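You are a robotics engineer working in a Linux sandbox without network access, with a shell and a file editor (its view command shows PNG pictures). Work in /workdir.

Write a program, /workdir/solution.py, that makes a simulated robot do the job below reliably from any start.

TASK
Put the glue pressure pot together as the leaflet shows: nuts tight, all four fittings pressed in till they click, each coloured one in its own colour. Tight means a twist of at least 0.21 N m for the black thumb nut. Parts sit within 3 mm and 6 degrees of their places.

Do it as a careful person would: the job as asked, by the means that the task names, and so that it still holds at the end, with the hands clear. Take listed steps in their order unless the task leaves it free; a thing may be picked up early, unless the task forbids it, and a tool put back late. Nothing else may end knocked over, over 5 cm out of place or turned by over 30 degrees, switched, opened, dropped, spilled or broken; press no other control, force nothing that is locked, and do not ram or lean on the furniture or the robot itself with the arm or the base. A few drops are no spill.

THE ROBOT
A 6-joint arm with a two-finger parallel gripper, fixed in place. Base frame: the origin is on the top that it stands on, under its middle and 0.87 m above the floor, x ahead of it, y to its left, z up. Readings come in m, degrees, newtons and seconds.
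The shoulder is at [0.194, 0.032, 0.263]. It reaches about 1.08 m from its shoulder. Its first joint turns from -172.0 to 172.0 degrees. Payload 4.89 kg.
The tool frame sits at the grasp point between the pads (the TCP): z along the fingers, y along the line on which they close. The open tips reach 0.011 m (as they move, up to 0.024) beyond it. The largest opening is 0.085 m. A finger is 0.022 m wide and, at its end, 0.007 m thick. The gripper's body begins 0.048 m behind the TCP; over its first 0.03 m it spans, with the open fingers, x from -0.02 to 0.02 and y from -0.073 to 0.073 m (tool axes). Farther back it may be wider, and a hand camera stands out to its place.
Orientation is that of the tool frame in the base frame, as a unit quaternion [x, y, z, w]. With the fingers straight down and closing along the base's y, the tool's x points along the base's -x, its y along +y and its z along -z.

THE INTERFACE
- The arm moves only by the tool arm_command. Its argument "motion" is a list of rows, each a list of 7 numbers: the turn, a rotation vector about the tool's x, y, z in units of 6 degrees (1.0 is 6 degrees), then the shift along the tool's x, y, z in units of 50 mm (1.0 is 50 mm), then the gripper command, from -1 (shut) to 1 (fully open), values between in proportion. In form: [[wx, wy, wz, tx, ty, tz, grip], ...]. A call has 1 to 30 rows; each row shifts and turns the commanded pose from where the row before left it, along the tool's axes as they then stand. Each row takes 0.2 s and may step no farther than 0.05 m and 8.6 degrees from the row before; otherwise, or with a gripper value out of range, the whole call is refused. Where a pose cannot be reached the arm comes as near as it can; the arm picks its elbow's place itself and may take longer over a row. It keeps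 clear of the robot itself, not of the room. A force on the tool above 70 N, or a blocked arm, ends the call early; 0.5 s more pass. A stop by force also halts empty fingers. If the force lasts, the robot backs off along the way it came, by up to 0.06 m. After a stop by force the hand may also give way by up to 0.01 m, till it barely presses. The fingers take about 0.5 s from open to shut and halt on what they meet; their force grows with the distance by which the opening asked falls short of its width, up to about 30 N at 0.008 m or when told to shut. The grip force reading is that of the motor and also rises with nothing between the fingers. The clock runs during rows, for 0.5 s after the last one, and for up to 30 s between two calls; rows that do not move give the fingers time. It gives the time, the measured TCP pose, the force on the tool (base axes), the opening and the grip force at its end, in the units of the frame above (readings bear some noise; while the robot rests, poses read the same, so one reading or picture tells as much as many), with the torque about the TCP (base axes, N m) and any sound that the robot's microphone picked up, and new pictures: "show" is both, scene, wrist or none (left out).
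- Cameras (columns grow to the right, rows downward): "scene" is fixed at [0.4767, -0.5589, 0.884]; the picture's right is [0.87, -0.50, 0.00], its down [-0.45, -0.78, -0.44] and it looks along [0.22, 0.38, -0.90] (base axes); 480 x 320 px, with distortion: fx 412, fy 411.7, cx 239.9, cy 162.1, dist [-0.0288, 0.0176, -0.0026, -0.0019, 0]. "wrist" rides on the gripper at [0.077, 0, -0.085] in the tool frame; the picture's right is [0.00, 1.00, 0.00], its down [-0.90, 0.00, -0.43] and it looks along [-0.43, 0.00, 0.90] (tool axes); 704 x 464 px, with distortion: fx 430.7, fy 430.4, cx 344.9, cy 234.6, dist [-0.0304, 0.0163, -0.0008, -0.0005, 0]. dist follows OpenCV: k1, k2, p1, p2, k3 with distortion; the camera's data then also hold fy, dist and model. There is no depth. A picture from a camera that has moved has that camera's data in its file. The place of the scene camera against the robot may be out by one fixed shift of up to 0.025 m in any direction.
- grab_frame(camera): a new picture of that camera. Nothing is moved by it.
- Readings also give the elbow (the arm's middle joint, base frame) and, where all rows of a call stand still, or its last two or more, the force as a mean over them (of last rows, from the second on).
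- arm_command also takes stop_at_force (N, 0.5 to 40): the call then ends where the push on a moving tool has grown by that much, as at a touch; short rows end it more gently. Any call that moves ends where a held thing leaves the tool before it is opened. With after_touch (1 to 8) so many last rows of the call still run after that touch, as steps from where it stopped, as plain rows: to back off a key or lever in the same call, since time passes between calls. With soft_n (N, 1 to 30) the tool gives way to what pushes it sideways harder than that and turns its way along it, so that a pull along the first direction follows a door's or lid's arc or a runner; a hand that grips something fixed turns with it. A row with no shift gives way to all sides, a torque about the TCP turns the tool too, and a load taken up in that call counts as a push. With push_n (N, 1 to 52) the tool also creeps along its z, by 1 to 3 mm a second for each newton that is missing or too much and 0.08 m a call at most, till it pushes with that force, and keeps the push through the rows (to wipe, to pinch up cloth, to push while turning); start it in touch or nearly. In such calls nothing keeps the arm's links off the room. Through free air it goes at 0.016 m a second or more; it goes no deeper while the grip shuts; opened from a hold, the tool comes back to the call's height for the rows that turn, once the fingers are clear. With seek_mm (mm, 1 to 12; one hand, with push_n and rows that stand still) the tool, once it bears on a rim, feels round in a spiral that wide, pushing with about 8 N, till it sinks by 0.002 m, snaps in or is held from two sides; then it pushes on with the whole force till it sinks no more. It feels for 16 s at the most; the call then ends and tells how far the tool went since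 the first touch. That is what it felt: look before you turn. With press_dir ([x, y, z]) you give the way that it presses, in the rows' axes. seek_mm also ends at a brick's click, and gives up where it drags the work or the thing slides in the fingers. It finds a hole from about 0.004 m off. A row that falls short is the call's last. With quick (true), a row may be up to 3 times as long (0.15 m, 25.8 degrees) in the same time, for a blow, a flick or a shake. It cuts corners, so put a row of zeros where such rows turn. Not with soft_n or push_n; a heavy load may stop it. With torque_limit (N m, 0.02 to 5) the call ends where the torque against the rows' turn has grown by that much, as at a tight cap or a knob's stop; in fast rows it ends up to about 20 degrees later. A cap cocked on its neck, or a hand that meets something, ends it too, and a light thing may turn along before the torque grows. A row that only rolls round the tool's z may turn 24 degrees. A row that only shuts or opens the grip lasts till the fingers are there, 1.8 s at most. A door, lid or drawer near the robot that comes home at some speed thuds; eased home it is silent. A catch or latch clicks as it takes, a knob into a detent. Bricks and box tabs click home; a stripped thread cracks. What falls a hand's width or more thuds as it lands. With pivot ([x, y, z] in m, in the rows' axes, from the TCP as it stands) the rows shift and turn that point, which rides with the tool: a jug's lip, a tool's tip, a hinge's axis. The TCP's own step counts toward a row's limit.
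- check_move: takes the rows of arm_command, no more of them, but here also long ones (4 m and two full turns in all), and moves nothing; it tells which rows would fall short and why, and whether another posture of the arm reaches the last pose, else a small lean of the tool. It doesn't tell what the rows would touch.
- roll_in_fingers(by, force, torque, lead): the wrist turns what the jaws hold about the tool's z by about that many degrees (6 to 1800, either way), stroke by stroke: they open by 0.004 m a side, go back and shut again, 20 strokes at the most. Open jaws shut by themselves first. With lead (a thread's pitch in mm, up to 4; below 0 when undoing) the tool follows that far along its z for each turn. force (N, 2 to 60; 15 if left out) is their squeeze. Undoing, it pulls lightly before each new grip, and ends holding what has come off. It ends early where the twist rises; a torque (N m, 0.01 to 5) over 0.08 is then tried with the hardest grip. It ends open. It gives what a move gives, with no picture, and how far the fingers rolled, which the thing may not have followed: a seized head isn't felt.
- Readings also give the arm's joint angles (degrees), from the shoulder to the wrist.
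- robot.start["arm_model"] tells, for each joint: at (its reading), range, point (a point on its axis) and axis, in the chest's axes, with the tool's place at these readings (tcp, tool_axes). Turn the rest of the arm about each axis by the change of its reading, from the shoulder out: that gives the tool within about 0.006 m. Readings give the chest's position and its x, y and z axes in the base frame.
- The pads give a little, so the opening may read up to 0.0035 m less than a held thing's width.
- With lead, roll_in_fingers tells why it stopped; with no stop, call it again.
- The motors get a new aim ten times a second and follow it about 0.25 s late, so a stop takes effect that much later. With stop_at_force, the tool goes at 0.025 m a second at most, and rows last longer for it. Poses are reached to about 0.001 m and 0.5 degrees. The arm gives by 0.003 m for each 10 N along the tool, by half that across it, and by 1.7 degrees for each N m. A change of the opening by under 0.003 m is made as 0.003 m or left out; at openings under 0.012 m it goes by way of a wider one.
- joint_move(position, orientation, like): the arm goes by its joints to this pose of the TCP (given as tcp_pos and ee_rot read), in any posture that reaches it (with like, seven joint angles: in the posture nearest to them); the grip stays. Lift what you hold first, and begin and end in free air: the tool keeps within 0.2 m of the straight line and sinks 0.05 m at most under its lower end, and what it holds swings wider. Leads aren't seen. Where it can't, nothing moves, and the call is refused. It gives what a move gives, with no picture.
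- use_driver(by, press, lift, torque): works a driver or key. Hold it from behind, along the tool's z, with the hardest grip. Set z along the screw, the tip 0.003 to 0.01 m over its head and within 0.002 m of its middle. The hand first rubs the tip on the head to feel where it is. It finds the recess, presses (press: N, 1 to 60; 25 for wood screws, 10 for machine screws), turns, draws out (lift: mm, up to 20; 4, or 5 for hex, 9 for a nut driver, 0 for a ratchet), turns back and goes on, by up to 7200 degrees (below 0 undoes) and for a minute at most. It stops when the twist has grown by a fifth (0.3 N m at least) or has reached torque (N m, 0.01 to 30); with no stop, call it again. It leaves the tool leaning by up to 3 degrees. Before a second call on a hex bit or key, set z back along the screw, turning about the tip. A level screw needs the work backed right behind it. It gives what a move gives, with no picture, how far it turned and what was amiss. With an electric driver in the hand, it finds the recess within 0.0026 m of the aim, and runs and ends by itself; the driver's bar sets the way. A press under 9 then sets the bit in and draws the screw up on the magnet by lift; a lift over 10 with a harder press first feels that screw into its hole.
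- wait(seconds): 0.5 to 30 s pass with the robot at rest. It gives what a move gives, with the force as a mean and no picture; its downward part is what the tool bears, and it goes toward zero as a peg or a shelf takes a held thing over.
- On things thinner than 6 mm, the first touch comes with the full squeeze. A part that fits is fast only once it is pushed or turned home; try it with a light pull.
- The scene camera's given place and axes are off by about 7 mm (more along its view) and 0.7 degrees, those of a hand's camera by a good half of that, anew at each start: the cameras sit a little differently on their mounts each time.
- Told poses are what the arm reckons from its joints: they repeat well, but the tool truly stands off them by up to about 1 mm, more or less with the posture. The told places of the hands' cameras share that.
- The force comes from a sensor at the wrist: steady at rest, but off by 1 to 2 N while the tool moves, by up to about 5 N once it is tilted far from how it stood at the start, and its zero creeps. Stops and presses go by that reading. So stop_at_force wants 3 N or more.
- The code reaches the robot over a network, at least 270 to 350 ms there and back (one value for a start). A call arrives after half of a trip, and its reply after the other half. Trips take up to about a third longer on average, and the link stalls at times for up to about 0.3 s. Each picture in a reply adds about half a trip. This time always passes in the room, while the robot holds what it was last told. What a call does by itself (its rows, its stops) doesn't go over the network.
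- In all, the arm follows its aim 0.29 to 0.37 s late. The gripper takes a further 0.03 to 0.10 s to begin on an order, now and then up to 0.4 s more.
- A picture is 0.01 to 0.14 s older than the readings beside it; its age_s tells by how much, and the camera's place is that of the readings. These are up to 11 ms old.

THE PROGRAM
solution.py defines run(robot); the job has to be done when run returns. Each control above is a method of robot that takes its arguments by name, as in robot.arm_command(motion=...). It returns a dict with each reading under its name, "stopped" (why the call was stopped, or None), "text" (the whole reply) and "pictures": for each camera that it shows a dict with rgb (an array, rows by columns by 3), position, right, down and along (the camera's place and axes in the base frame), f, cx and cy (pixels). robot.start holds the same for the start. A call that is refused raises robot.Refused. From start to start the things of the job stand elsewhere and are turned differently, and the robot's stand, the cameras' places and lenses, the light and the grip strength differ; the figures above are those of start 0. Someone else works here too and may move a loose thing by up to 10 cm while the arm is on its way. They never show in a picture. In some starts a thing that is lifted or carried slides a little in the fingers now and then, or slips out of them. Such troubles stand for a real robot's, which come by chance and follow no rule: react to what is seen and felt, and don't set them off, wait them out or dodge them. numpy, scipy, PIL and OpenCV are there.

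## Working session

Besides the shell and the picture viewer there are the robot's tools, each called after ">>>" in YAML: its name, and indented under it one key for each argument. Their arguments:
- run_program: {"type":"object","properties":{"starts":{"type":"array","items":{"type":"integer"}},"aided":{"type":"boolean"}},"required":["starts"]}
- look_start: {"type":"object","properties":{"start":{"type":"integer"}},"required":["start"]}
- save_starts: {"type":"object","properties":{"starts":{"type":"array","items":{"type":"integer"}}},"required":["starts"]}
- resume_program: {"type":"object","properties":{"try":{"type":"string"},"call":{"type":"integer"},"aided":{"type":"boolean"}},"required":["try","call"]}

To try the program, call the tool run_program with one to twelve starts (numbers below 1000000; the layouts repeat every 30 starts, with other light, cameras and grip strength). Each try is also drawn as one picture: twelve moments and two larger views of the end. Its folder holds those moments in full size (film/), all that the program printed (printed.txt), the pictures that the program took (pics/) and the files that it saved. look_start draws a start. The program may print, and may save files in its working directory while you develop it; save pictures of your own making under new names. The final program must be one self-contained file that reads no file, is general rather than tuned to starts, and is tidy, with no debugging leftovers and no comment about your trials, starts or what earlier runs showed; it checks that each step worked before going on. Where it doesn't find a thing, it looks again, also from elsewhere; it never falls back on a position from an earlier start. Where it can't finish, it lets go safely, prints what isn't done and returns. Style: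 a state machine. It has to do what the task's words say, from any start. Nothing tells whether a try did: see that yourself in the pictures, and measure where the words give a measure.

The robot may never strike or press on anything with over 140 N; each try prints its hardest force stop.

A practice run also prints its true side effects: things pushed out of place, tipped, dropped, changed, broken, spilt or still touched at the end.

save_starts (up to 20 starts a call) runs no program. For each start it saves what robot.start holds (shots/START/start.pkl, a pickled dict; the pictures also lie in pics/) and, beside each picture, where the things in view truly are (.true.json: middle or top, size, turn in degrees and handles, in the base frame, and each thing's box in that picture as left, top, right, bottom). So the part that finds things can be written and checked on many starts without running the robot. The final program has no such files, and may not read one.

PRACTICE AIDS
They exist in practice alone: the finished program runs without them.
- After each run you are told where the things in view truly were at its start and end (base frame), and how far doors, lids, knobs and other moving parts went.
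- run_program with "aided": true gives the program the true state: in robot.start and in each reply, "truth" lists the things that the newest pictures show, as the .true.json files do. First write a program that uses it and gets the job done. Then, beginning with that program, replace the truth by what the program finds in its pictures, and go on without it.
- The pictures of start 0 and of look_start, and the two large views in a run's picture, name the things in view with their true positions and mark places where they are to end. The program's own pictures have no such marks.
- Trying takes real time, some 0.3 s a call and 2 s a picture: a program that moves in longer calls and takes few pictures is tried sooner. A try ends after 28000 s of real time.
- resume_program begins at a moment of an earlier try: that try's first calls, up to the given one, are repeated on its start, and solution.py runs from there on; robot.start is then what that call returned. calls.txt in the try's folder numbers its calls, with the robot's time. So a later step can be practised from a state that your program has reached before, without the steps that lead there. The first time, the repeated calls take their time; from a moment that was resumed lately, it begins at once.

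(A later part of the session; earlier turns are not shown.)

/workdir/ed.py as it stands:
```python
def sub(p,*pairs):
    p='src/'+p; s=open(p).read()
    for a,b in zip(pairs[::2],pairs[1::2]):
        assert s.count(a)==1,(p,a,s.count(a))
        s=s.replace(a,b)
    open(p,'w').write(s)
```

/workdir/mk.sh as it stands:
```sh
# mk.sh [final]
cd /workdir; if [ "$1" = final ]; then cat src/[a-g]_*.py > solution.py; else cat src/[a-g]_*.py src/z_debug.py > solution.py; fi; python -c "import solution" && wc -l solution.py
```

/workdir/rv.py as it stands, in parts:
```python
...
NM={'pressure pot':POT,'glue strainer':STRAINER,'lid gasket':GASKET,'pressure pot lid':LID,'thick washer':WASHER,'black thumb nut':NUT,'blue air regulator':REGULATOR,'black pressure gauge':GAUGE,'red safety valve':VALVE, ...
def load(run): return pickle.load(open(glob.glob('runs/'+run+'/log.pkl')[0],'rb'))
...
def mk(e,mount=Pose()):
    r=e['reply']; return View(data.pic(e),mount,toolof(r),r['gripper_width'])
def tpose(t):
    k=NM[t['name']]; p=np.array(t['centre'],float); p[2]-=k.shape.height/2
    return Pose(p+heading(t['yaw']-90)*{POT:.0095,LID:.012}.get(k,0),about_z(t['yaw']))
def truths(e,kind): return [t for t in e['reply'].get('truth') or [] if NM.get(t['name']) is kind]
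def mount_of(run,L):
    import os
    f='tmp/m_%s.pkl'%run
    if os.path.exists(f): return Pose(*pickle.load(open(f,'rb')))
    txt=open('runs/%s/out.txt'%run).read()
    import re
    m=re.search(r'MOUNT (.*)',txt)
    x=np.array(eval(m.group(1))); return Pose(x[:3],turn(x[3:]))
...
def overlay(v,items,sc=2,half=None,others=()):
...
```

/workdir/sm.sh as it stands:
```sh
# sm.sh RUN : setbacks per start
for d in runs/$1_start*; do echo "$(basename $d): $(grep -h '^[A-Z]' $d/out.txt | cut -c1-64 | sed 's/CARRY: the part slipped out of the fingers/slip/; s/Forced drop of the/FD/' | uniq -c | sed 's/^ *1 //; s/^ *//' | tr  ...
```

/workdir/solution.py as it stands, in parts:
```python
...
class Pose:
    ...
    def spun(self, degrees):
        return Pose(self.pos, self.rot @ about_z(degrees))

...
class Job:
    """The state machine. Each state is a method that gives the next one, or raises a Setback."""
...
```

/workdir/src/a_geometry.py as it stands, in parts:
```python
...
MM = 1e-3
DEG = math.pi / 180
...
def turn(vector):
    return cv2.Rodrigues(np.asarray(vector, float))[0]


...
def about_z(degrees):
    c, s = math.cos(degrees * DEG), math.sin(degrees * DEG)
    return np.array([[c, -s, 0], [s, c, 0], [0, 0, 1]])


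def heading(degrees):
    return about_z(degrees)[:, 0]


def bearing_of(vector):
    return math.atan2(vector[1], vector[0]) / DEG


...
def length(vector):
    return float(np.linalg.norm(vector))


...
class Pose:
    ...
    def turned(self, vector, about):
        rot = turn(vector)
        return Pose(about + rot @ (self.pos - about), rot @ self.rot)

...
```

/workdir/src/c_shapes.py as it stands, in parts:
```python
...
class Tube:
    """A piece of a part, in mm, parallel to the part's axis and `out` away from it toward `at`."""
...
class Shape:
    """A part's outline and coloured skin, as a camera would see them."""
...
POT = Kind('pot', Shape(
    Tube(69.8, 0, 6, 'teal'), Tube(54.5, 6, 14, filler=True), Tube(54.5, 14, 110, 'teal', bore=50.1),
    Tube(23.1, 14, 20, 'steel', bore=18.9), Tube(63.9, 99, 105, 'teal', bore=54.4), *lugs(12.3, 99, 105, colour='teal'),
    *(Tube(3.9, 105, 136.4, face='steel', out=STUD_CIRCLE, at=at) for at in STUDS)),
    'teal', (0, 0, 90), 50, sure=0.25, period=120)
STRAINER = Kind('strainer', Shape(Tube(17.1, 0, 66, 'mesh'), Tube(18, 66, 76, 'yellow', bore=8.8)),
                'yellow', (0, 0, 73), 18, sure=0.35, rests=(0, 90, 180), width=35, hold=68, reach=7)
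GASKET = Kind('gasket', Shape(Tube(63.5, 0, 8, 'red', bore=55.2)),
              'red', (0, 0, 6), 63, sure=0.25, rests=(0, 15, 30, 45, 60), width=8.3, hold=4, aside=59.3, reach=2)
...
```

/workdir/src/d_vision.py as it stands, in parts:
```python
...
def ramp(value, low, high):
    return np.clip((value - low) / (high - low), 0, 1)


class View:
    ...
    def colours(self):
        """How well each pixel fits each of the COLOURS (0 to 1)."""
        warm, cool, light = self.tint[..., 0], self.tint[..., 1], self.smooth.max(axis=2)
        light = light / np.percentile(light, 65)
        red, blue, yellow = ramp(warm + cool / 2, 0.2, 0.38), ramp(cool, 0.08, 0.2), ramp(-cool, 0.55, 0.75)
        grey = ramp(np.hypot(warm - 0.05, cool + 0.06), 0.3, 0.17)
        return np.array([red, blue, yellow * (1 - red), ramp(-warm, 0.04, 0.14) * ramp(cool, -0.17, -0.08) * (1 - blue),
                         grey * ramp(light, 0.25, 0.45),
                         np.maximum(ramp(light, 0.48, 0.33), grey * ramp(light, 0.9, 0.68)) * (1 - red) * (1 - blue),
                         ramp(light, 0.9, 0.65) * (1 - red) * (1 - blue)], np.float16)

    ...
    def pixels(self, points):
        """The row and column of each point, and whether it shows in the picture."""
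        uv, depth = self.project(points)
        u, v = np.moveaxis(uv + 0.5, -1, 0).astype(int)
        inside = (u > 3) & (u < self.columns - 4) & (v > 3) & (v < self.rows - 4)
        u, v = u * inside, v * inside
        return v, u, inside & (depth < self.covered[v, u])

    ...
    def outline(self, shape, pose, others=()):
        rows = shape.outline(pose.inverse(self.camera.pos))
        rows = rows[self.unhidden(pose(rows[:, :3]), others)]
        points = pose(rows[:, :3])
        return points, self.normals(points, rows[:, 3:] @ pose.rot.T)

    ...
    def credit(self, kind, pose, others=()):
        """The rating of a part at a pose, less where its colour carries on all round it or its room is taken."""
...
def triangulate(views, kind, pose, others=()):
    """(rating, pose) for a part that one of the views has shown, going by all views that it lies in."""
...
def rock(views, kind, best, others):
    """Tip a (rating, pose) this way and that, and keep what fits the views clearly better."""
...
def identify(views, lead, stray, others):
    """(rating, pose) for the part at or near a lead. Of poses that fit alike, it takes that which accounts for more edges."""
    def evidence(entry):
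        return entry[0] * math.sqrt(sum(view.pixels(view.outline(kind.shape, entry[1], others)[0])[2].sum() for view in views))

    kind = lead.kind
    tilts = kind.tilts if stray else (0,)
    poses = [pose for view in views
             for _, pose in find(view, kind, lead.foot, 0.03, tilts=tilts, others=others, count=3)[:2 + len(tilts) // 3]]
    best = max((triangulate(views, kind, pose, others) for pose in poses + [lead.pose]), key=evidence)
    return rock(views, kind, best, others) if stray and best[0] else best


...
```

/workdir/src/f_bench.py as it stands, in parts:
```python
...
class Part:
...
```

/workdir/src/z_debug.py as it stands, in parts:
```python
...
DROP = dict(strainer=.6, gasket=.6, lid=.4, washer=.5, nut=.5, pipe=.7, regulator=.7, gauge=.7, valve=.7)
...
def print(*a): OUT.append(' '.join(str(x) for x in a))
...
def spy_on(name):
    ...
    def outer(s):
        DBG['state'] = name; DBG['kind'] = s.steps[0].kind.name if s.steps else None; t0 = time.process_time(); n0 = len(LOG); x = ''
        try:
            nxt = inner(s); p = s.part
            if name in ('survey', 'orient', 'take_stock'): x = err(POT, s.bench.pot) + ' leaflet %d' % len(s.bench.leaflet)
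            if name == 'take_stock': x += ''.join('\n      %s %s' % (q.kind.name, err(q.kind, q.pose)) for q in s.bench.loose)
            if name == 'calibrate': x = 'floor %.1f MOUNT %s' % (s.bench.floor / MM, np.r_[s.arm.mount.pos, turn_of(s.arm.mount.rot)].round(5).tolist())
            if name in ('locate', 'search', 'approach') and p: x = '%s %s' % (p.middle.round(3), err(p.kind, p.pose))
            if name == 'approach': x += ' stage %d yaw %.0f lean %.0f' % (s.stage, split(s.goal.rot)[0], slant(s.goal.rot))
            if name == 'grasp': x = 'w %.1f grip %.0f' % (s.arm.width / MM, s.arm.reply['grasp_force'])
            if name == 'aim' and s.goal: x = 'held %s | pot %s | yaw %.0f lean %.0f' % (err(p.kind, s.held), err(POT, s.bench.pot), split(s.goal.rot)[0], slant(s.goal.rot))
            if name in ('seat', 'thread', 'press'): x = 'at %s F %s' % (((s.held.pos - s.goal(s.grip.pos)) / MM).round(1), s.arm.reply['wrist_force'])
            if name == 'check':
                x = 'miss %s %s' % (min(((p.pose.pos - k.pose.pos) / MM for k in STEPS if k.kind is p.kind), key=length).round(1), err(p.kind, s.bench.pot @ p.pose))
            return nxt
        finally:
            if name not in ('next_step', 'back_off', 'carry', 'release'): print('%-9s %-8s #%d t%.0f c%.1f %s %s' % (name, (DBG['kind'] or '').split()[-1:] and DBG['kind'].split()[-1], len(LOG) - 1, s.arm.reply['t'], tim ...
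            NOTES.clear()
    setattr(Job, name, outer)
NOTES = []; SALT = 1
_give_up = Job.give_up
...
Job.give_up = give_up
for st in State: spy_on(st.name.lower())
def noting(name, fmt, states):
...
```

View /workdir/tmp/o.png

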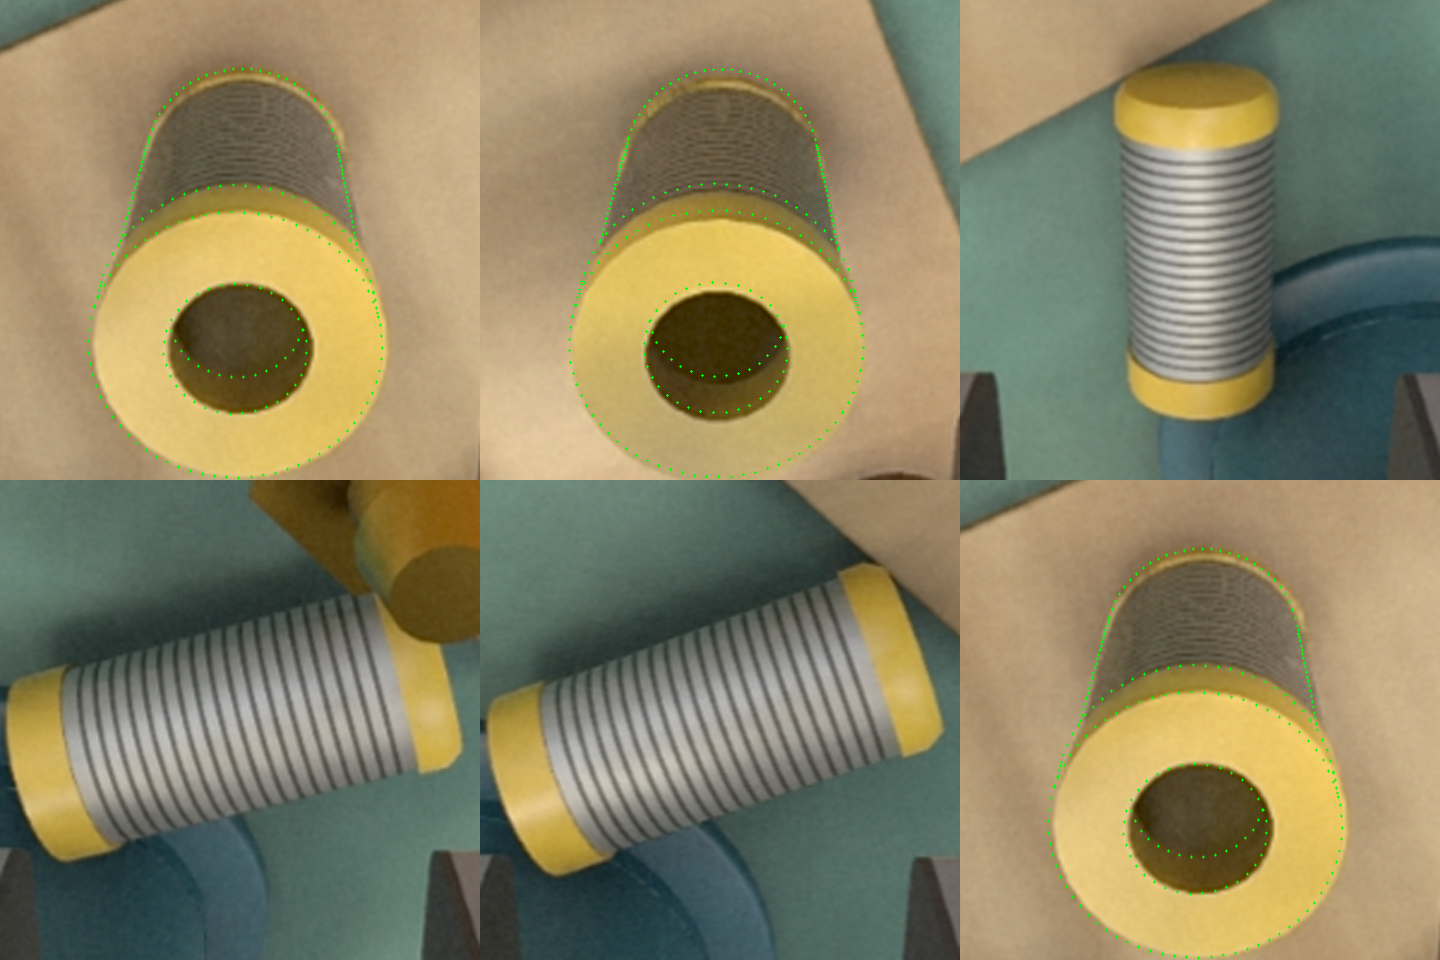

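```bash
cd /workdir && export OMP_NUM_THREADS=1 OPENBLAS_NUM_THREADS=1; cat > t_str.py <<'E'
from rv import *
import rv
run='021_start12';L=load(run); M=mount_of(run,L)
t=truths(L[32],STRAINER)[0]; pot=tpose(truths(L[32],POT)[0]); others=[(POT.shape,pot)]
views=[mk(L[i],M) for i in (32,35,38)]
rot=about_z(91)@turn([0,86*DEG,0]); P=Pose(np.array(t['centre'])-rot@STRAINER.shape.middle,rot)
rot=about_z(271)@turn([0,94*DEG,0]); Q=Pose(np.array(t['centre'])-rot@STRAINER.shape.middle,rot)
for X in (P,Q):
    r,p=triangulate(views,STRAINER,X,others); print('%.2f'%r,p.tilt,[round(v.credit(STRAINER,p,others),2) for v in views])
    if X is P: ims=[overlay(v,[(STRAINER.shape,p)],sc=3,half=80) for v in views]
r,p=identify(views,Part(STRAINER,Q),True,others); print(r,p.tilt,bearing_of(p.axis),(p(STRAINER.shape.middle)-t['centre'])/MM)
cv2.imwrite('tmp/o.png',np.concatenate(ims,1)[...,::-1])
for run in ['021_start%d'%k for k in (5,7,10,11,12,19)]:
    L=load(run); M=mount_of(run,L); ids=[i for i,e in enumerate(L[:25]) if e['tag']=='locate' and e['reply']['pictures']][:2]
    views=[mk(L[i],M) for i in ids]; tp=tpose(truths(L[ids[0]],STRAINER)[0])
    r,p=identify(views,Part(STRAINER,tp+[.002,0,0]),False,[]); r2,p2=triangulate(views,STRAINER,tp.turned(np.array([np.pi,0,0]),tp(STRAINER.shape.middle)),[])
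    print(run,'%.2f'%r,((p.pos-tp.pos)/MM).round(1),'upside down %.2f'%r2)
E
python t_str.py; python - <<'E'
from ed import sub
sub('c_shapes.py',"Shape(Tube(17.1, 0, 66, 'mesh'), Tube(18, 66, 76, 'yellow', bore=8.8)),\n                'yellow'",
"Shape(\n    Tube(18, 0, 10, 'yellow', fillets=(3.5, 0)), Tube(17.1, 10, 66, 'mesh'), Tube(18, 66, 76, 'yellow', bore=8.8)),\n    'yellow'")
sub('d_vision.py',"ramp(light, 0.9, 0.65) * (1 - red) * (1 - blue)], np","np.maximum(ramp(light, 0.9, 0.65), grey) * (1 - red) * (1 - blue)], np")
E
python t_str.py
```

```text
0.16 85.83161504653208 [np.float64(0.15), np.float64(0.17), np.float64(0.17)]
0.15 92.88512428303369 [np.float64(0.14), np.float64(0.15), np.float64(0.17)]
0.27435521499362686 93.3664316925367 -73.07632012333085 [-0.04860088  1.24472769  0.02404699]
021_start5 0.67 [0.2 0.6 0.7] upside down 0.21
021_start7 0.70 [ 0.4 -0.3  1.5] upside down 0.23
021_start10 0.69 [ 0.7 -0.1  0.2] upside down 0.15
021_start11 0.67 [-0.1  0.6  0.5] upside down 0.21
021_start12 0.68 [0.6 0.6 0.6] upside down 0.24
021_start19 0.66 [ 0.8 -0.3  0.8] upside down 0.19
0.32 86.07961352152226 [np.float64(0.27), np.float64(0.34), np.float64(0.35)]
0.28 94.0799414956259 [np.float64(0.25), np.float64(0.26), np.float64(0.32)]
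0.5729983984788999 85.47154897828055 105.99253276015997 [-1.64425132  1.23995212 -1.98667221]
021_start5 0.63 [0.2 0.6 0.7] upside down 0.42
021_start7 0.68 [ 0.4 -0.3  1.5] upside down 0.48
021_start10 0.66 [ 0.7 -0.1  0.2] upside down 0.43
021_start11 0.64 [-0.1  0.6  0.5] upside down 0.43
021_start12 0.65 [0.6 0.5 0.6] upside down 0.45
021_start19 0.64 [ 0.8 -0.3  0.8] upside down 0.43
```

View /workdir/tmp/o.png

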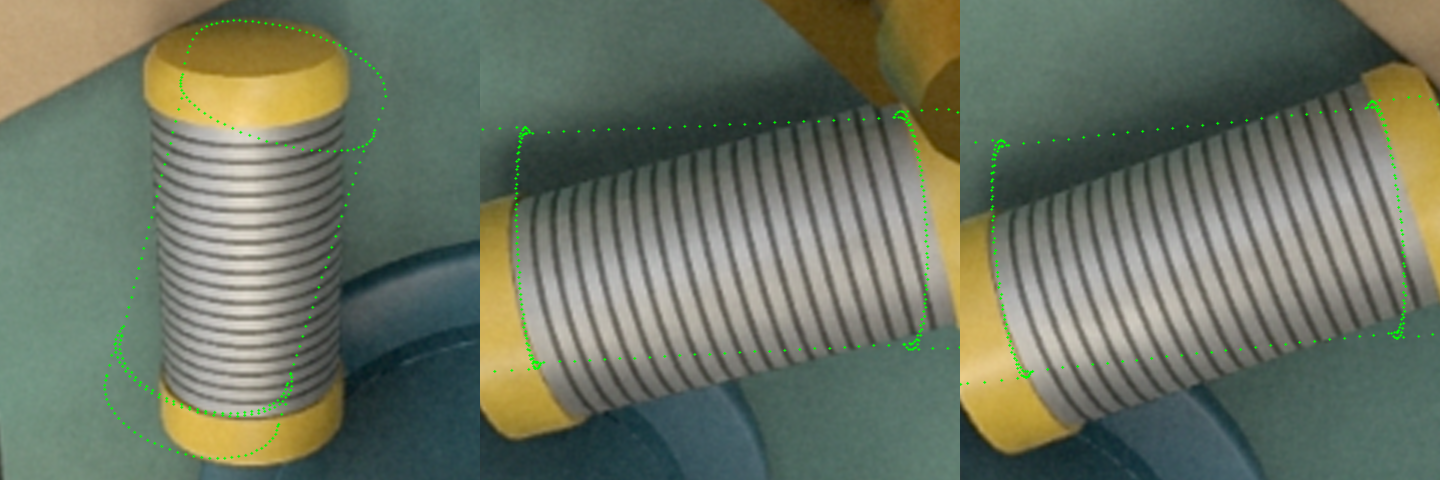

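```bash
cd /workdir && export OMP_NUM_THREADS=1 OPENBLAS_NUM_THREADS=1; python - <<'E'
from ed import sub
sub('d_vision.py',
"""    return rock(views, kind, best, others) if stray and best[0] else best
""","""    if not (stray and best[0]):
        return best
    best = rock(views, kind, best, others)
    flipped = best[1].turned(heading(bearing_of(best[1].axis) + 90) * math.pi, best[1](kind.shape.middle))
    return max(best, triangulate(views, kind, flipped, others), key=evidence) if 180 in kind.rests else best
""")
E
python - <<'E'
from rv import *
run='021_start12';L=load(run); M=mount_of(run,L)
t=truths(L[32],STRAINER)[0]; pot=tpose(truths(L[32],POT)[0]); others=[(POT.shape,pot)]
views=[mk(L[i],M) for i in (32,35,38)]
for y,tl in ((106,86),(286,94)):
    rot=about_z(y)@turn([0,tl*DEG,0]); P=Pose(np.array(t['centre'])-rot@STRAINER.shape.middle,rot)
    r,p=triangulate(views,STRAINER,P,others); n=sum(v.pixels(v.outline(STRAINER.shape,p,others)[0])[2].sum() for v in views)
    print('%.2f'%r,n,r*n**.5,p.tilt,[round(float(v.credit(STRAINER,p,others)),2) for v in views])
E
(python t_rock.py all 021_start{5,7,11,12} > tmp/a.txt 2>&1 &  python t_rock.py strainer,nut,pipe,regulator,gauge,valve 020_start{1,2,3,4,8,13} 021_start10 > tmp/b.txt 2>&1; wait); cat tmp/a.txt tmp/b.txt
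```

```text
0.61 911 18.43955998733951 86.35212415478186 [0.63, 0.59, 0.61]
0.50 1037 16.18262073034816 93.63621553479634 [0.48, 0.45, 0.58]
21_start5 43 gasket true 0 |  -> 0.85 t0 e1 12s
21_start5 82 washer true 0 |  -> 0.58 t0 e1 6s
21_start5 121 washer true 0 |  -> 0.72 t0 e0 5s
21_start5 163 washer true 0 |  -> 0.00 t0 e107 0s
21_start5 207 washer true 0 |  -> 0.75 t0 e1 7s
21_start5 295 gauge true 180 |  -> 0.60 t180 e1 29s
21_start5 351 gauge true 91 |  -> 0.67 t91 e1 17s
21_start5 363 gauge true 0 |  -> 0.66 t0 e0 10s
21_start5 389 valve true 0 |  -> 0.70 t0 e1 6s
21_start7 43 gasket true 0 |  -> 0.85 t0 e2 12s
21_start7 67 lid true 5 |  -> 0.83 t5 e12 8s
21_start7 118 washer true 0 |  -> 0.78 t2 e2 5s
21_start7 133 washer true 0 |  -> 0.84 t0 e2 5s
21_start7 176 nut true 0 |  -> 0.75 t0 e1 17s
21_start7 179 nut true 180 |  -> 0.25 t115 e114 12s
21_start7 203 nut true 90 |  -> 0.70 t90 e1 8s
21_start7 215 nut true 0 |  -> 0.78 t0 e1 9s
21_start7 241 nut true 5 |  -> 0.71 t7 e2 9s
21_start7 350 gauge true 180 |  -> 0.64 t180 e1 23s
21_start7 363 gauge true 91 |  -> 0.64 t91 e1 13s
21_start7 376 gauge true 0 |  -> 0.84 t0 e1 29s
21_start11 32 strainer true 0 |  -> 0.71 t0 e0 13s
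21_start11 80 washer true 0 |  -> 0.72 t0 e1 9s
21_start11 104 washer true 0 |  -> 0.69 t0 e0 8s
21_start11 246 regulator true 88 |  -> 0.57 t87 e1 18s
21_start11 260 regulator true 88 |  -> 0.66 t88 e1 9s
21_start11 272 regulator true 0 |  -> 0.69 t0 e1 9s
21_start11 299 gauge true 0 |  -> 0.88 t0 e0 30s
21_start11 332 gauge true 91 |  -> 0.61 t92 e1 21s
21_start11 350 gauge true 0 |  -> 0.81 t0 e1 30s
21_start12 38 strainer true 86 |  -> 0.57 t89 e1 32s
21_start12 74 gasket true 0 |  -> 0.87 t0 e1 11s
21_start12 111 washer true 0 |  -> 0.67 t0 e1 7s
21_start12 161 nut true 0 |  -> 0.81 t0 e1 12s
21_start12 201 nut true 0 |  -> 0.82 t0 e1 9s
21_start12 306 pipe true 86 |  -> 0.56 t84 e1 21s
21_start12 338 pipe true 86 |  -> 0.59 t85 e1 11s
21_start12 353 pipe true 61 |  -> 0.63 t60 e2 10s
21_start12 370 pipe true 0 |  -> 0.56 t0 e1 8s
21_start12 406 regulator true 88 |  -> 0.54 t87 e2 13s
21_start12 422 regulator true 88 |  -> 0.68 t89 e1 8s
21_start12 434 regulator true 0 |  -> 0.70 t0 e0 8s
21_start12 474 valve true 0 |  -> 0.71 t0 e1 6s
20_start1 146 nut true 0 |  -> 0.72 t0 e1 6s
20_start1 232 pipe true 24 |  -> 0.34 t44 e37 3s
20_start1 281 gauge true 25 |  -> 0.85 t24 e1 8s
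20_start1 318 valve true 0 |  -> 0.73 t0 e1 4s
20_start2 129 nut true 180 |  -> 0.71 t180 e1 8s
20_start3 158 nut true 0 |  -> 0.74 t0 e1 6s
20_start3 253 regulator true 0 |  -> 0.68 t0 e1 5s
20_start3 280 gauge true 180 |  -> 0.68 t180 e1 9s
20_start3 311 valve true 0 |  -> 0.74 t0 e1 5s
20_start4 30 strainer true 0 |  -> 0.75 t0 e1 14s
20_start4 178 regulator true 88 |  -> 0.60 t89 e1 7s
20_start4 219 gauge true 0 |  -> 0.88 t0 e2 9s
20_start4 245 valve true 0 |  -> 0.74 t0 e1 4s
20_start8 131 nut true 180 |  -> 0.65 t180 e2 8s
20_start8 142 nut true 180 |  -> 0.63 t180 e1 6s
20_start8 168 nut true 0 |  -> 0.70 t0 e1 8s
20_start13 277 pipe true 86 |  -> 0.51 t85 e4 7s
20_start13 408 regulator true 88 |  -> 0.56 t86 e1 6s
20_start13 463 valve true 0 |  -> 0.74 t0 e1 5s
21_start10 31 strainer true 90 |  -> 0.55 t75 e8 9s
21_start10 474 pipe true 86 |  -> 0.51 t85 e1 16s
21_start10 546 gauge true 167 |  -> 0.52 t167 e1 29s
21_start10 564 gauge true 91 |  -> 0.50 t91 e1 30s
21_start10 578 gauge true 58 |  -> 0.87 t57 e0 32s
21_start10 597 gauge true 91 |  -> 0.68 t91 e0 30s
21_start10 621 gauge true 0 |  -> 0.80 t0 e0 20s
21_start10 648 valve true 90 |  -> 0.65 t90 e1 16s
```

```bash
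cd /workdir && export OMP_NUM_THREADS=1 OPENBLAS_NUM_THREADS=1; ls runs | sed 's/_start/:/' | tr '\n' ' '; cat > moves.py <<'E'
from rv import *
for d in sorted(glob.glob('runs/01[2-9]_*')+glob.glob('runs/02*')):
    try: L=pickle.load(open(d+'/log.pkl','rb'))
    except Exception: continue
    first={}; touched=set(); out=[]
    for i,e in enumerate(L):
        if e['tag']=='grasp': touched.add(e.get('name'))
        T=e['reply'].get('truth') or []
        for n in {t['name'] for t in T}:
            if n in NM and NM[n].name in touched: continue
            cs=[np.array(t['centre']) for t in T if t['name']==n]
            for c in cs:
                known=first.setdefault(n,[])
                if all(length(c-k)>0.008 for k in known):
                    if len(known)>=(3 if n in('thick washer','black thumb nut') else 1):
                        out.append('%s #%d t%.0f %s(%s) d%.0f'%(n,i,e['reply']['t'],e['tag'],e.get('name'),min(length(c-k) for k in known)/MM))
                    known.append(c)
    if out: print(d[5:],out[:2])
E
python moves.py | cut -c1-200
```

```text
002:1 004:0 005:0 006:0 007:0 008:0 009:0 010:0 011:0 012:1 013:1 014:2 014:3 014:4 014:5 014:6 014:7 014:8 014:9 015:10 015:11 015:12 015:13 015:14 015:15 015:16 015:17 015:18 015:19 015:20 015:21 016:0 016:1 017:0 017:1 017:5 017:7 018:0 018:15 018:17 018:2 018:3 018:5 018:6 018:7 019:0 019:10 019:11 019:12 019:13 019:14 019:16 019:17 019:18 019:6 019:8 019:9 020:1 020:13 020:2 020:3 020:4 020:8 021:10 021:11 021:12 021:19 021:5 021:7 013_start1 ['glue strainer #14 t58 lift(strainer) d25', 'glue strainer #15 t62 hover(strainer) d210']
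014_start2 ['glue strainer #14 t57 lift(strainer) d25', 'glue strainer #15 t61 hover(strainer) d161']
014_start3 ['glue strainer #14 t55 lift(strainer) d25', 'glue strainer #15 t59 hover(strainer) d220']
014_start4 ['glue strainer #14 t57 lift(strainer) d26', 'glue strainer #15 t61 hover(strainer) d220']
014_start5 ['glue strainer #14 t58 lift(strainer) d25', 'glue strainer #15 t62 hover(strainer) d214']
014_start6 ['glue strainer #14 t58 lift(strainer) d24', 'glue strainer #15 t62 hover(strainer) d162']
014_start7 ['glue strainer #14 t57 lift(strainer) d24', 'glue strainer #15 t61 hover(strainer) d234']
014_start8 ['glue strainer #14 t56 lift(strainer) d24', 'glue strainer #15 t60 hover(strainer) d207']
014_start9 ['glue strainer #14 t56 lift(strainer) d25', 'glue strainer #15 t60 hover(strainer) d187']
015_start10 ['glue strainer #14 t58 lift(strainer) d24', 'glue strainer #15 t62 hover(strainer) d166']
015_start11 ['glue strainer #14 t58 lift(strainer) d25', 'glue strainer #15 t62 hover(strainer) d215']
015_start12 ['glue strainer #14 t55 lift(strainer) d25', 'glue strainer #15 t59 hover(strainer) d192']
015_start13 ['glue strainer #14 t56 lift(strainer) d25', 'glue strainer #15 t60 hover(strainer) d186']
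015_start14 ['glue strainer #14 t57 lift(strainer) d25', 'glue strainer #15 t61 hover(strainer) d185']
015_start15 ['glue strainer #14 t56 lift(strainer) d25', 'glue strainer #15 t60 hover(strainer) d213']
015_start16 ['glue strainer #14 t54 lift(strainer) d25', 'glue strainer #15 t58 hover(strainer) d207']
015_start17 ['glue strainer #14 t58 lift(strainer) d25', 'glue strainer #15 t62 hover(strainer) d171']
015_start18 ['glue strainer #14 t54 lift(strainer) d24', 'glue strainer #15 t58 hover(strainer) d186']
015_start19 ['glue strainer #14 t58 lift(strainer) d25', 'glue strainer #15 t62 hover(strainer) d184']
015_start20 ['glue strainer #14 t56 lift(strainer) d25', 'glue strainer #15 t60 hover(strainer) d205']
015_start21 ['glue strainer #14 t57 lift(strainer) d25', 'glue strainer #15 t61 hover(strainer) d213']
016_start1 ['pressure pot #136 t570 back_off(thumb nut) d13', 'pressure pot #142 t585 aim(thumb nut) d56']
017_start0 ['black pressure gauge #36 t211 carry(gasket) d13', 'blue air regulator #36 t211 carry(gasket) d11']
017_start5 ['black pressure gauge #36 t212 carry(gasket) d16', 'blue air regulator #36 t212 carry(gasket) d14']
017_start7 ['black pressure gauge #36 t209 carry(gasket) d22', 'blue air regulator #36 t209 carry(gasket) d20']
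019_start13 ['lid gasket #32 t279 approach(gasket) d54']
019_start6 ['lid gasket #32 t294 approach(gasket) d65']
020_start13 ['lid gasket #32 t193 approach(gasket) d90', 'lid board #213 t782 grasp(washer) d9']
020_start4 ['lid gasket #43 t232 approach(gasket) d74']
021_start19 ['pressure pot #57 t322 search(strainer) d16', 'pressure pot #74 t395 locate(strainer) d14']
```

```bash
cd /workdir && export OMP_NUM_THREADS=1 OPENBLAS_NUM_THREADS=1; grep -l "not where it was" runs/01[7-9]*/out.txt | while read f; do echo $f $(grep -h -B1 "not where it was" $f | cut -c1-60 | tr '\n' '|' | cut -c1-200); done; python - <<'E'
from rv import *
for run in ('019_start13','019_start6','020_start13','020_start4'):
    L=load(run); o=[]
    for i,e in enumerate(L[:45]):
        T=truths(e,GASKET)
        if T and i>28: o.append('%d %s %s d%.0f'%(i,e['tag'],T[0]['centre'][:2],length(np.array(T[0]['centre'])-e['reply']['tcp_pos'])/MM))
    print(run,' | '.join(o[:6]))
E
```

```text
runs/017_start1/out.txt check valve #251 t1425 c1.1 s0.20 |CHECK: the pot is not where it was|--|check valve #254 t1434 c1.1 s0.21 |CHECK: the pot is not where it was|--|check valve #257 t1444 c1.1 s0.23
runs/018_start15/out.txt approach valve #236 t1296 c0.2 s0.18 |APPROACH: the red valve is not where it was|
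runs/018_start17/out.txt aim washer #85 t368 c1.6 h0.73 s0.88 h0.76 s0.38 h0.|AIM: the pot is not where it was|aim washer #90 t383 c2.0 h0.80 s0.83 h0.81 s0.32 h0.|AIM: the pot is not where it was|aim wa
runs/018_start3/out.txt approach washer #86 t365 c1.1 s0.02 |APPROACH: the washer is not where it was|
runs/018_start6/out.txt approach gasket #32 t187 c1.6 s0.22 |APPROACH: the gasket is not where it was|--|approach gasket #36 t205 c1.6 s0.14 |APPROACH: the gasket is not where it was|--|approach gasket #40 t223 c1.6
runs/018_start7/out.txt approach nut #114 t458 c0.2 s0.02 |APPROACH: the thumb nut is not where it was|
runs/019_start13/out.txt approach gasket #32 t279 c2.1 s0.06 |APPROACH: the gasket is not where it was|--|aim washer #94 t535 c2.5 h0.85 s0.63 h0.81 s0.35 h0.|AIM: the pot is not where it was|
runs/019_start17/out.txt approach washer #84 t472 c0.8 s0.03 |APPROACH: the washer is not where it was|
runs/019_start6/out.txt approach gasket #32 t294 c2.1 s0.08 |APPROACH: the gasket is not where it was|
019_start13 29 check [0.982, -0.411] d345 | 30 locate [0.982, -0.411] d154 | 31 locate [0.982, -0.411] d153 | 32 approach [0.943, -0.373] d84 | 33 back_off [0.943, -0.373] d88 | 34 locate [0.943, -0.373] d137
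019_start6 29 check [0.981, -0.412] d315 | 30 locate [0.981, -0.412] d155 | 31 locate [0.981, -0.412] d152 | 32 approach [0.937, -0.364] d65 | 33 back_off [0.937, -0.364] d85 | 34 locate [0.937, -0.364] d136
020_start13 29 check [0.982, -0.411] d346 | 30 locate [0.982, -0.411] d153 | 31 locate [0.982, -0.411] d153 | 32 approach [0.897, -0.38] d84 | 33 back_off [0.897, -0.38] d90 | 34 locate [0.897, -0.38] d141
020_start4 29 locate [0.986, -0.402] d237 | 30 locate [0.986, -0.402] d237 | 31 approach [0.986, -0.402] d228 | 32 grasp [0.986, -0.402] d218 | 33 grasp [0.986, -0.402] d218 | 34 grasp [0.986, -0.402] d221
```

```bash
cd /workdir && export OMP_NUM_THREADS=1 OPENBLAS_NUM_THREADS=1; python - <<'E'
from ed import sub
sub('z_debug.py',
"for st in State: spy_on(st.name.lower())",
"""_next_step = Job.next_step
def next_step(s):
    if DROP and s.steps and DBG['rng'].random() < 0.12:
        print('Forced shift of the pot'); s.bench.pot = s.bench.pot.spun(DBG['rng'].normal() * 5) + heading(DBG['rng'].uniform(0, 360)) * 0.022
    return _next_step(s)
Job.next_step = next_step
for st in State: spy_on(st.name.lower())""",
"SALT = 1","SALT = 2",
"if name in ('survey', 'orient', 'take_stock')","if name in ('survey', 'orient', 'take_stock', 'find_pot')")
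E
sh mk.sh; python -c "import solution"; python -m pyflakes solution.py 2>/dev/null | head
```

```text
1823 solution.py
```

>>> run_program:
  starts: [6,9,14,15,16,17]
  aided: true

```text
start 6: the program did not end by itself; ended at 48794 s after 10134 calls; force stops 0; side effects: pp regulator is still touched; picture: runs/022_start6/film.png
truly, at the start (base frame, m): pressure pot middle [0.778, -0.232, -0.061], turned -49.0 degrees; glue strainer middle [0.854, -0.348, -0.084], turned -45.0 degrees; lid gasket middle [0.981, -0.412, -0.118], turned -45.0 degrees; pressure pot lid middle [0.539, 0.034, -0.107], turned -41.0 degrees; thick washer middle [0.588, -0.112, -0.118], turned -41.0 degrees; thick washer middle [0.629, -0.066, -0.118], turned -41.0 degrees; thick washer middle [0.67, -0.019, -0.118], turned -41.0 degrees; black thumb nut middle [0.404, -0.037, -0.113], turned -41.0 degrees; black thumb nut middle [0.455, -0.082, -0.113], turned -41.0 degrees; black thumb nut middle [0.506, -0.127, -0.113], turned -41.0 degrees; blue air regulator middle [0.798, -0.412, -0.089], turned -45.0 degrees; black pressure gauge middle [0.858, -0.472, -0.097], turned -45.0 degrees; red safety valve middle [0.918, -0.532, -0.095], turned -45.0 degrees; brass riser pipe middle [0.914, -0.288, -0.068], turned -45.0 degrees; lid board middle [0.534, -0.025, -0.126], turned -41.0 degrees
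truly, at the end (base frame, m): pressure pot middle [0.779, -0.232, -0.061], turned -49.0 degrees; glue strainer middle [0.763, -0.355, -0.113], turned -62.0 degrees; lid gasket middle [0.771, -0.238, -0.021], turned 31.0 degrees; pressure pot lid middle [0.781, -0.23, -0.002], turned -49.0 degrees; black thumb nut middle [0.787, -0.312, 0.007], turned 2.0 degrees; black thumb nut middle [0.7, -0.214, 0.007], turned 3.0 degrees; black thumb nut middle [0.829, -0.188, 0.007], turned 44.0 degrees; blue air regulator middle [0.531, 0.024, -0.109], turned 91.0 degrees; black pressure gauge middle [0.858, -0.472, -0.097], turned -45.0 degrees; red safety valve middle [0.918, -0.532, -0.095], turned -45.0 degrees; brass riser pipe middle [0.848, -0.294, -0.118], turned -74.0 degrees; lid board middle [0.537, -0.025, -0.126], turned -42.0 degrees; pressure pot leaflet middle [0.86, 0.043, 0.003], turned -45.0 degrees

start 9: the program ran to its end; ended at 2265 s after 433 calls; force stops 0; side effects: none; picture: runs/022_start9/film.png
truly, at the start (base frame, m): pressure pot middle [0.735, -0.231, -0.061], turned -38.0 degrees; glue strainer middle [0.854, -0.348, -0.084], turned -45.0 degrees; lid gasket middle [0.981, -0.412, -0.118], turned -45.0 degrees; pressure pot lid middle [0.544, 0.028, -0.107], turned -45.0 degrees; thick washer middle [0.584, -0.12, -0.118], turned -45.0 degrees; thick washer middle [0.628, -0.076, -0.118], turned -45.0 degrees; thick washer middle [0.672, -0.033, -0.118], turned -45.0 degrees; black thumb nut middle [0.405, -0.033, -0.113], turned -45.0 degrees; black thumb nut middle [0.453, -0.081, -0.113], turned -45.0 degrees; black thumb nut middle [0.501, -0.129, -0.113], turned -45.0 degrees; blue air regulator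 middle [0.798, -0.412, -0.089], turned -45.0 degrees; black pressure gauge middle [0.858, -0.472, -0.097], turned -45.0 degrees; red safety valve middle [0.918, -0.532, -0.095], turned -45.0 degrees; brass riser pipe middle [0.914, -0.288, -0.068], turned -45.0 degrees; lid board middle [0.536, -0.03, -0.126], turned -45.0 degrees
truly, at the end (base frame, m): pressure pot middle [0.735, -0.231, -0.061], turned -38.0 degrees; lid gasket middle [0.73, -0.239, -0.021], turned 55.0 degrees; pressure pot lid middle [0.738, -0.228, -0.002], turned -38.0 degrees; thick washer middle [0.777, -0.178, -0.005], turned -23.0 degrees; thick washer middle [0.654, -0.227, -0.005], turned -53.0 degrees; thick washer middle [0.759, -0.308, -0.005], turned -35.0 degrees; black thumb nut middle [0.405, -0.033, -0.113], turned -45.0 degrees; black thumb nut middle [0.453, -0.081, -0.113], turned -45.0 degrees; blue air regulator middle [0.806, -0.316, -0.117], turned 137.0 degrees; black pressure gauge middle [0.706, -0.269, 0.006], turned -38.0 degrees; red safety valve middle [0.77, -0.243, 0.008], turned -38.0 degrees; brass riser pipe middle [0.73, -0.238, -0.005], turned -38.0 degrees; fittings board middle [0.918, -0.412, -0.111], turned -45.0 degrees; pressure pot leaflet middle [0.865, 0.068, 0.003], turned -30.0 degrees; lid board middle [0.536, -0.03, -0.126], turned -45.0 degrees
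 there is no way to take the blue regulator
Skipped the blue regulator
Forced drop of the black gauge
CARRY: the part slipped out of the fingers
Forced drop of the red valve
CARRY: the part slipped out of the fingers
The pressure pot is put together.

start 14: the program ran to its end; ended at 2392 s after 419 calls; force stops 0; side effects: none; picture: runs/022_start14/film.png
truly, at the start (base frame, m): pressure pot middle [0.758, -0.217, -0.061], turned -64.0 degrees; glue strainer middle [0.854, -0.348, -0.084], turned -45.0 degrees; lid gasket middle [0.982, -0.411, -0.118], turned -45.0 degrees; pressure pot lid middle [0.544, 0.029, -0.107], turned -45.0 degrees; thick washer middle [0.584, -0.12, -0.118], turned -45.0 degrees; thick washer middle [0.628, -0.076, -0.118], turned -45.0 degrees; thick washer middle [0.672, -0.032, -0.118], turned -45.0 degrees; black thumb nut middle [0.405, -0.033, -0.113], turned -45.0 degrees; black thumb nut middle [0.453, -0.081, -0.113], turned -45.0 degrees; black thumb nut middle [0.501, -0.129, -0.113], turned -45.0 degrees; blue air regulator middle [0.798, -0.411, -0.089], turned -45.0 degrees; black pressure gauge middle [0.858, -0.471, -0.097], turned -45.0 degrees; red safety valve middle [0.918, -0.532, -0.095], turned -45.0 degrees; brass riser pipe middle [0.914, -0.288, -0.068], turned -45.0 degrees
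truly, at the end (base frame, m): pressure pot middle [0.756, -0.216, -0.061], turned -65.0 degrees; pressure pot lid middle [0.76, -0.214, -0.002], turned -65.0 degrees; black thumb nut middle [0.742, -0.296, 0.007], turned 88.0 degrees; black thumb nut middle [0.685, -0.177, 0.007], turned -2.0 degrees; black thumb nut middle [0.817, -0.187, 0.007], turned -4.0 degrees; blue air regulator middle [0.774, -0.292, -0.1], turned -27.0 degrees; black pressure gauge middle [0.713, -0.237, 0.006], turned -67.0 degrees; red safety valve middle [0.782, -0.242, 0.008], turned -65.0 degrees; brass riser pipe middle [0.749, -0.219, -0.005], turned -64.0 degrees; pressure pot leaflet middle [0.943, -0.005, 0.003], turned -41.0 degrees; fittings board middle [0.918, -0.411, -0.111], turned -45.0 degrees
e regulator
APPROACH: there is no way to take the blue regulator
APPROACH: there is no way to take the blue regulator
Skipped the blue regulator
Forced drop of the red valve
CARRY: the part slipped out of the fingers
The pressure pot is put together.

start 15: the program ran to its end; ended at 2565 s after 497 calls; force stops 0; side effects: pp regulator on the floor; picture: runs/022_start15/film.png
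truly, at the start (base frame, m): pressure pot middle [0.705, -0.227, -0.061], turned -55.0 degrees; glue strainer middle [0.853, -0.351, -0.084], turned -40.0 degrees; lid gasket middle [0.985, -0.405, -0.118], turned -40.0 degrees; pressure pot lid middle [0.541, 0.035, -0.107], turned -45.0 degrees; thick washer middle [0.58, -0.114, -0.118], turned -45.0 degrees; thick washer middle [0.624, -0.07, -0.118], turned -45.0 degrees; thick washer middle [0.668, -0.026, -0.118], turned -45.0 degrees; black thumb nut middle [0.401, -0.027, -0.113], turned -45.0 degrees; black thumb nut middle [0.45, -0.075, -0.113], turned -45.0 degrees; black thumb nut middle [0.498, -0.123, -0.113], turned -45.0 degrees; blue air regulator middle [0.801, -0.419, -0.089], turned -40.0 degrees; black pressure gauge middle [0.866, -0.474, -0.097], turned -40.0 degrees; red safety valve middle [0.931, -0.53, -0.095], turned -40.0 degrees; brass riser pipe middle [0.908, -0.287, -0.068], turned -40.0 degrees
truly, at the end (base frame, m): pressure pot middle [0.704, -0.225, -0.061], turned -56.0 degrees; pressure pot lid middle [0.707, -0.223, -0.002], turned -56.0 degrees; black thumb nut middle [0.702, -0.306, 0.007], turned -23.0 degrees; black thumb nut middle [0.628, -0.197, 0.007], turned -25.0 degrees; black thumb nut middle [0.76, -0.188, 0.007], turned -124.0 degrees; blue air regulator middle [0.711, -0.469, -0.857], turned 145.0 degrees; black pressure gauge middle [0.664, -0.252, 0.006], turned -60.0 degrees; red safety valve middle [0.733, -0.247, 0.008], turned -56.0 degrees; brass riser pipe middle [0.697, -0.23, -0.005], turned -56.0 degrees; pressure pot leaflet middle [0.892, 0.003, 0.003], turned -44.0 degrees; fittings board middle [0.921, -0.41, -0.111], turned -40.0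 degrees; lid board middle [0.529, -0.028, -0.126], turned -47.0 degrees
 out of the fingers
SEARCH: the blue regulator is nowhere to be seen
SEARCH: the blue regulator is nowhere to be seen
Skipped the blue regulator
Forced drop of the red valve
CARRY: the part slipped out of the fingers
The pressure pot is put together.

start 16: the program ran to its end; ended at 1777 s after 401 calls; force stops 0; side effects: none; picture: runs/022_start16/film.png
truly, at the start (base frame, m): pressure pot middle [0.724, -0.218, -0.061], turned -41.0 degrees; glue strainer middle [0.833, -0.374, -0.084], turned -45.0 degrees; lid gasket middle [0.961, -0.436, -0.118], turned -45.0 degrees; pressure pot lid middle [0.544, 0.029, -0.107], turned -45.0 degrees; thick washer middle [0.584, -0.12, -0.118], turned -45.0 degrees; thick washer middle [0.628, -0.076, -0.118], turned -45.0 degrees; thick washer middle [0.672, -0.032, -0.118], turned -45.0 degrees; black thumb nut middle [0.405, -0.033, -0.113], turned -45.0 degrees; black thumb nut middle [0.453, -0.081, -0.113], turned -45.0 degrees; black thumb nut middle [0.501, -0.129, -0.113], turned -45.0 degrees; blue air regulator middle [0.777, -0.438, -0.089], turned -45.0 degrees; black pressure gauge middle [0.838, -0.497, -0.097], turned -45.0 degrees; red safety valve middle [0.898, -0.557, -0.095], turned -45.0 degrees; brass riser pipe middle [0.893, -0.313, -0.068], turned -45.0 degrees
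truly, at the end (base frame, m): pressure pot middle [0.724, -0.218, -0.061], turned -42.0 degrees; lid gasket middle [0.717, -0.226, -0.021], turned 7.0 degrees; pressure pot lid middle [0.725, -0.217, -0.002], turned -43.0 degrees; thick washer middle [0.769, -0.17, -0.005], turned -31.0 degrees; thick washer middle [0.644, -0.21, -0.005], turned -25.0 degrees; thick washer middle [0.74, -0.298, -0.005], turned -36.0 degrees; black thumb nut middle [0.405, -0.033, -0.113], turned -45.0 degrees; black thumb nut middle [0.482, -0.113, -0.113], turned -155.0 degrees; black thumb nut middle [0.769, -0.169, 0.014], turned 138.0 degrees; blue air regulator middle [0.705, -0.188, 0.014], turned -42.0 degrees; black pressure gauge middle [0.69, -0.256, 0.006], turned -42.0 degrees; red safety valve middle [0.756, -0.235, 0.008], turned -41.0 degrees; brass riser pipe middle [0.717, -0.226, -0.005], turned 77.0 degrees; pressure pot leaflet middle [0.909, -0.004, 0.003], turned -49.0 degrees; fittings board middle [0.898, -0.437, -0.111], turned -45.0 degrees; lid board middle [0.536, -0.03, -0.126], turned -45.0 degrees
oved
Skipped the thumb nut
Forced drop of the riser pipe
CARRY: the part slipped out of the fingers
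CARRY: the part slipped out of the fingers
Forced drop of the black gauge
CARRY: the part slipped out of the fingers
The pressure pot is put together.

start 17: the program ran to its end; ended at 1986 s after 380 calls; force stops 0; side effects: none; picture: runs/022_start17/film.png
truly, at the start (base frame, m): pressure pot middle [0.73, -0.27, -0.061], turned -39.0 degrees; glue strainer middle [0.854, -0.348, -0.084], turned -45.0 degrees; lid gasket middle [0.982, -0.411, -0.118], turned -45.0 degrees; pressure pot lid middle [0.544, 0.029, -0.107], turned -45.0 degrees; thick washer middle [0.584, -0.12, -0.118], turned -45.0 degrees; thick washer middle [0.628, -0.076, -0.118], turned -45.0 degrees; thick washer middle [0.672, -0.032, -0.118], turned -45.0 degrees; black thumb nut middle [0.405, -0.033, -0.113], turned -45.0 degrees; black thumb nut middle [0.453, -0.081, -0.113], turned -45.0 degrees; black thumb nut middle [0.501, -0.129, -0.113], turned -45.0 degrees; blue air regulator middle [0.798, -0.411, -0.089], turned -45.0 degrees; black pressure gauge middle [0.858, -0.471, -0.097], turned -45.0 degrees; red safety valve middle [0.918, -0.532, -0.095], turned -45.0 degrees; brass riser pipe middle [0.914, -0.288, -0.068], turned -45.0 degrees; lid board middle [0.536, -0.03, -0.126], turned -45.0 degrees
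truly, at the end (base frame, m): pressure pot middle [0.73, -0.27, -0.061], turned -39.0 degrees; pressure pot lid middle [0.732, -0.267, -0.002], turned -40.0 degrees; black thumb nut middle [0.751, -0.348, 0.007], turned 8.0 degrees; black thumb nut middle [0.649, -0.265, 0.007], turned -7.0 degrees; black thumb nut middle [0.772, -0.218, 0.007], turned -96.0 degrees; blue air regulator middle [0.711, -0.239, 0.014], turned -39.0 degrees; black pressure gauge middle [0.699, -0.307, 0.006], turned -36.0 degrees; red safety valve middle [0.764, -0.283, 0.008], turned -40.0 degrees; brass riser pipe middle [0.725, -0.277, -0.005], turned 20.0 degrees; fittings board middle [0.917, -0.411, -0.111], turned -45.0 degrees; pressure pot leaflet middle [0.915, 0.007, 0.003], turned -33.0 degrees
d drop of the riser pipe
CARRY: the part slipped out of the fingers
Forced drop of the blue regulator
CARRY: the part slipped out of the fingers
Forced drop of the red valve
CARRY: the part slipped out of the fingers
The pressure pot is put together.
```

```bash
cd /workdir; ls -la runs/022_start6 | head -20; sh sm.sh 022 1500; sed -n '400,1000p' runs/022_start6/calls.txt | cut -c1-140 | awk 'NR%8==0' | head -70
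```

```text
total 2112
drwxr-xr-x  4 agent agent    4096 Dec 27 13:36 .
drwxr-xr-x 77 agent agent    4096 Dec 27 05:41 ..
-rw-r--r--  1 agent agent  270733 Jan  1  1970 calls.txt
drwxr-xr-x  2 agent agent    4096 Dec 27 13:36 film
-rw-r--r--  1 agent agent 1358302 Jan  1  1970 film.png
drwxr-xr-x  2 agent agent  413696 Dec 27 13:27 pics
-rw-r--r--  1 agent agent       0 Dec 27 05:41 printed.txt
-rw-r--r--  1 agent agent   95452 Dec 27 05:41 solution.py
022_start14: FD strainer|FD gasket|FD lid|FD washer|Forced shift of the pot|2 AIM: the pot is not where it was|slip|FD blue regulator|10 APPROACH: there is no way to take the blue regulator|Skipped the blue regulator|FD red valve|The pressure pot is put together.|
022_start15: FD strainer|FD gasket|FD lid|FD washer|FD washer|FD thumb nut|FD riser pipe|FD blue regulator|AIM: the part slipped out of the fingers|2 SEARCH: the blue regulator is nowhere to be seen|Skipped the blue regulator|FD red valve|The pressure pot is put together.|
022_start16: Forced shift of the pot|FD strainer|FD washer|Forced shift of the pot|FD washer|FD thumb nut|10 APPROACH: row 1 steps farther than a row can; nothing moved|Skipped the thumb nut|FD riser pipe|2 slip|FD black gauge|The pressure pot is put together.|
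022_start17: FD gasket|FD washer|Forced shift of the pot|2 AIM: the pot is not where it was|Forced shift of the pot|FD thumb nut|FD thumb nut|FD riser pipe|FD blue regulator|FD red valve|The pressure pot is put together.|
022_start6: 
022_start9: Forced shift of the pot|FD strainer|FD gasket|FD washer|FD thumb nut|10 APPROACH: there is no way to take the thumb nut|Skipped the thumb nut|FD blue regulator|10 APPROACH: there is no way to take the blue regulator|Skipped the blue regulator|FD black gauge|FD red valve|The pressure pot is put together.|
407 2707.8 s arm_command
415 2770.9 s arm_command
423 2840.6 s arm_command
431 2931.5 s arm_command
439 2994.6 s arm_command
447 3055.1 s arm_command
455 3114.7 s arm_command
463 3167.4 s arm_command
471 3250.6 s arm_command
479 3302.0 s arm_command
487 3357.4 s arm_command
495 3431.5 s arm_command
503 3488.1 s arm_command
511 3561.0 s arm_command
519 3622.1 s arm_command
527 3708.8 s arm_command
535 3764.8 s arm_command
543 3817.7 s arm_command
551 3872.9 s arm_command
559 3927.9 s arm_command
567 4010.7 s arm_command
575 4062.5 s arm_command
583 4127.3 s arm_command
591 4185.9 s arm_command
599 4255.6 s arm_command
607 4312.7 s arm_command
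615 4367.6 s arm_command
623 4439.4 s arm_command
631 4488.1 s arm_command
639 4509.0 s arm_command
647 4558.5 s arm_command
655 4592.0 s arm_command
663 4632.4 s arm_command
671 4664.5 s arm_command
679 4705.2 s arm_command
687 4754.5 s arm_command
695 4774.3 s arm_command
703 4824.4 s arm_command
711 4852.8 s arm_command
719 4896.0 s arm_command
727 4928.4 s arm_command
735 4970.4 s arm_command
743 5020.1 s arm_command
751 5040.2 s arm_command
759 5090.0 s arm_command
767 5118.3 s arm_command
775 5162.5 s arm_command
783 5194.7 s arm_command
791 5235.7 s arm_command
799 5285.5 s arm_command
807 5305.4 s arm_command
815 5355.3 s arm_command
823 5383.1 s arm_command
831 5424.4 s arm_command
839 5456.7 s arm_command
847 5495.6 s arm_command
855 5533.1 s arm_command
863 5571.7 s arm_command
871 5609.3 s arm_command
879 5648.7 s arm_command
887 5685.1 s arm_command
895 5725.9 s arm_command
903 5762.1 s arm_command
911 5800.4 s arm_command
919 5836.1 s arm_command
927 5876.0 s arm_command
935 5912.1 s arm_command
943 5950.9 s arm_command
951 5986.6 s arm_command
959 6026.0 s arm_commandgrep: runs/022_start6/out.txt: No such file or directory
```

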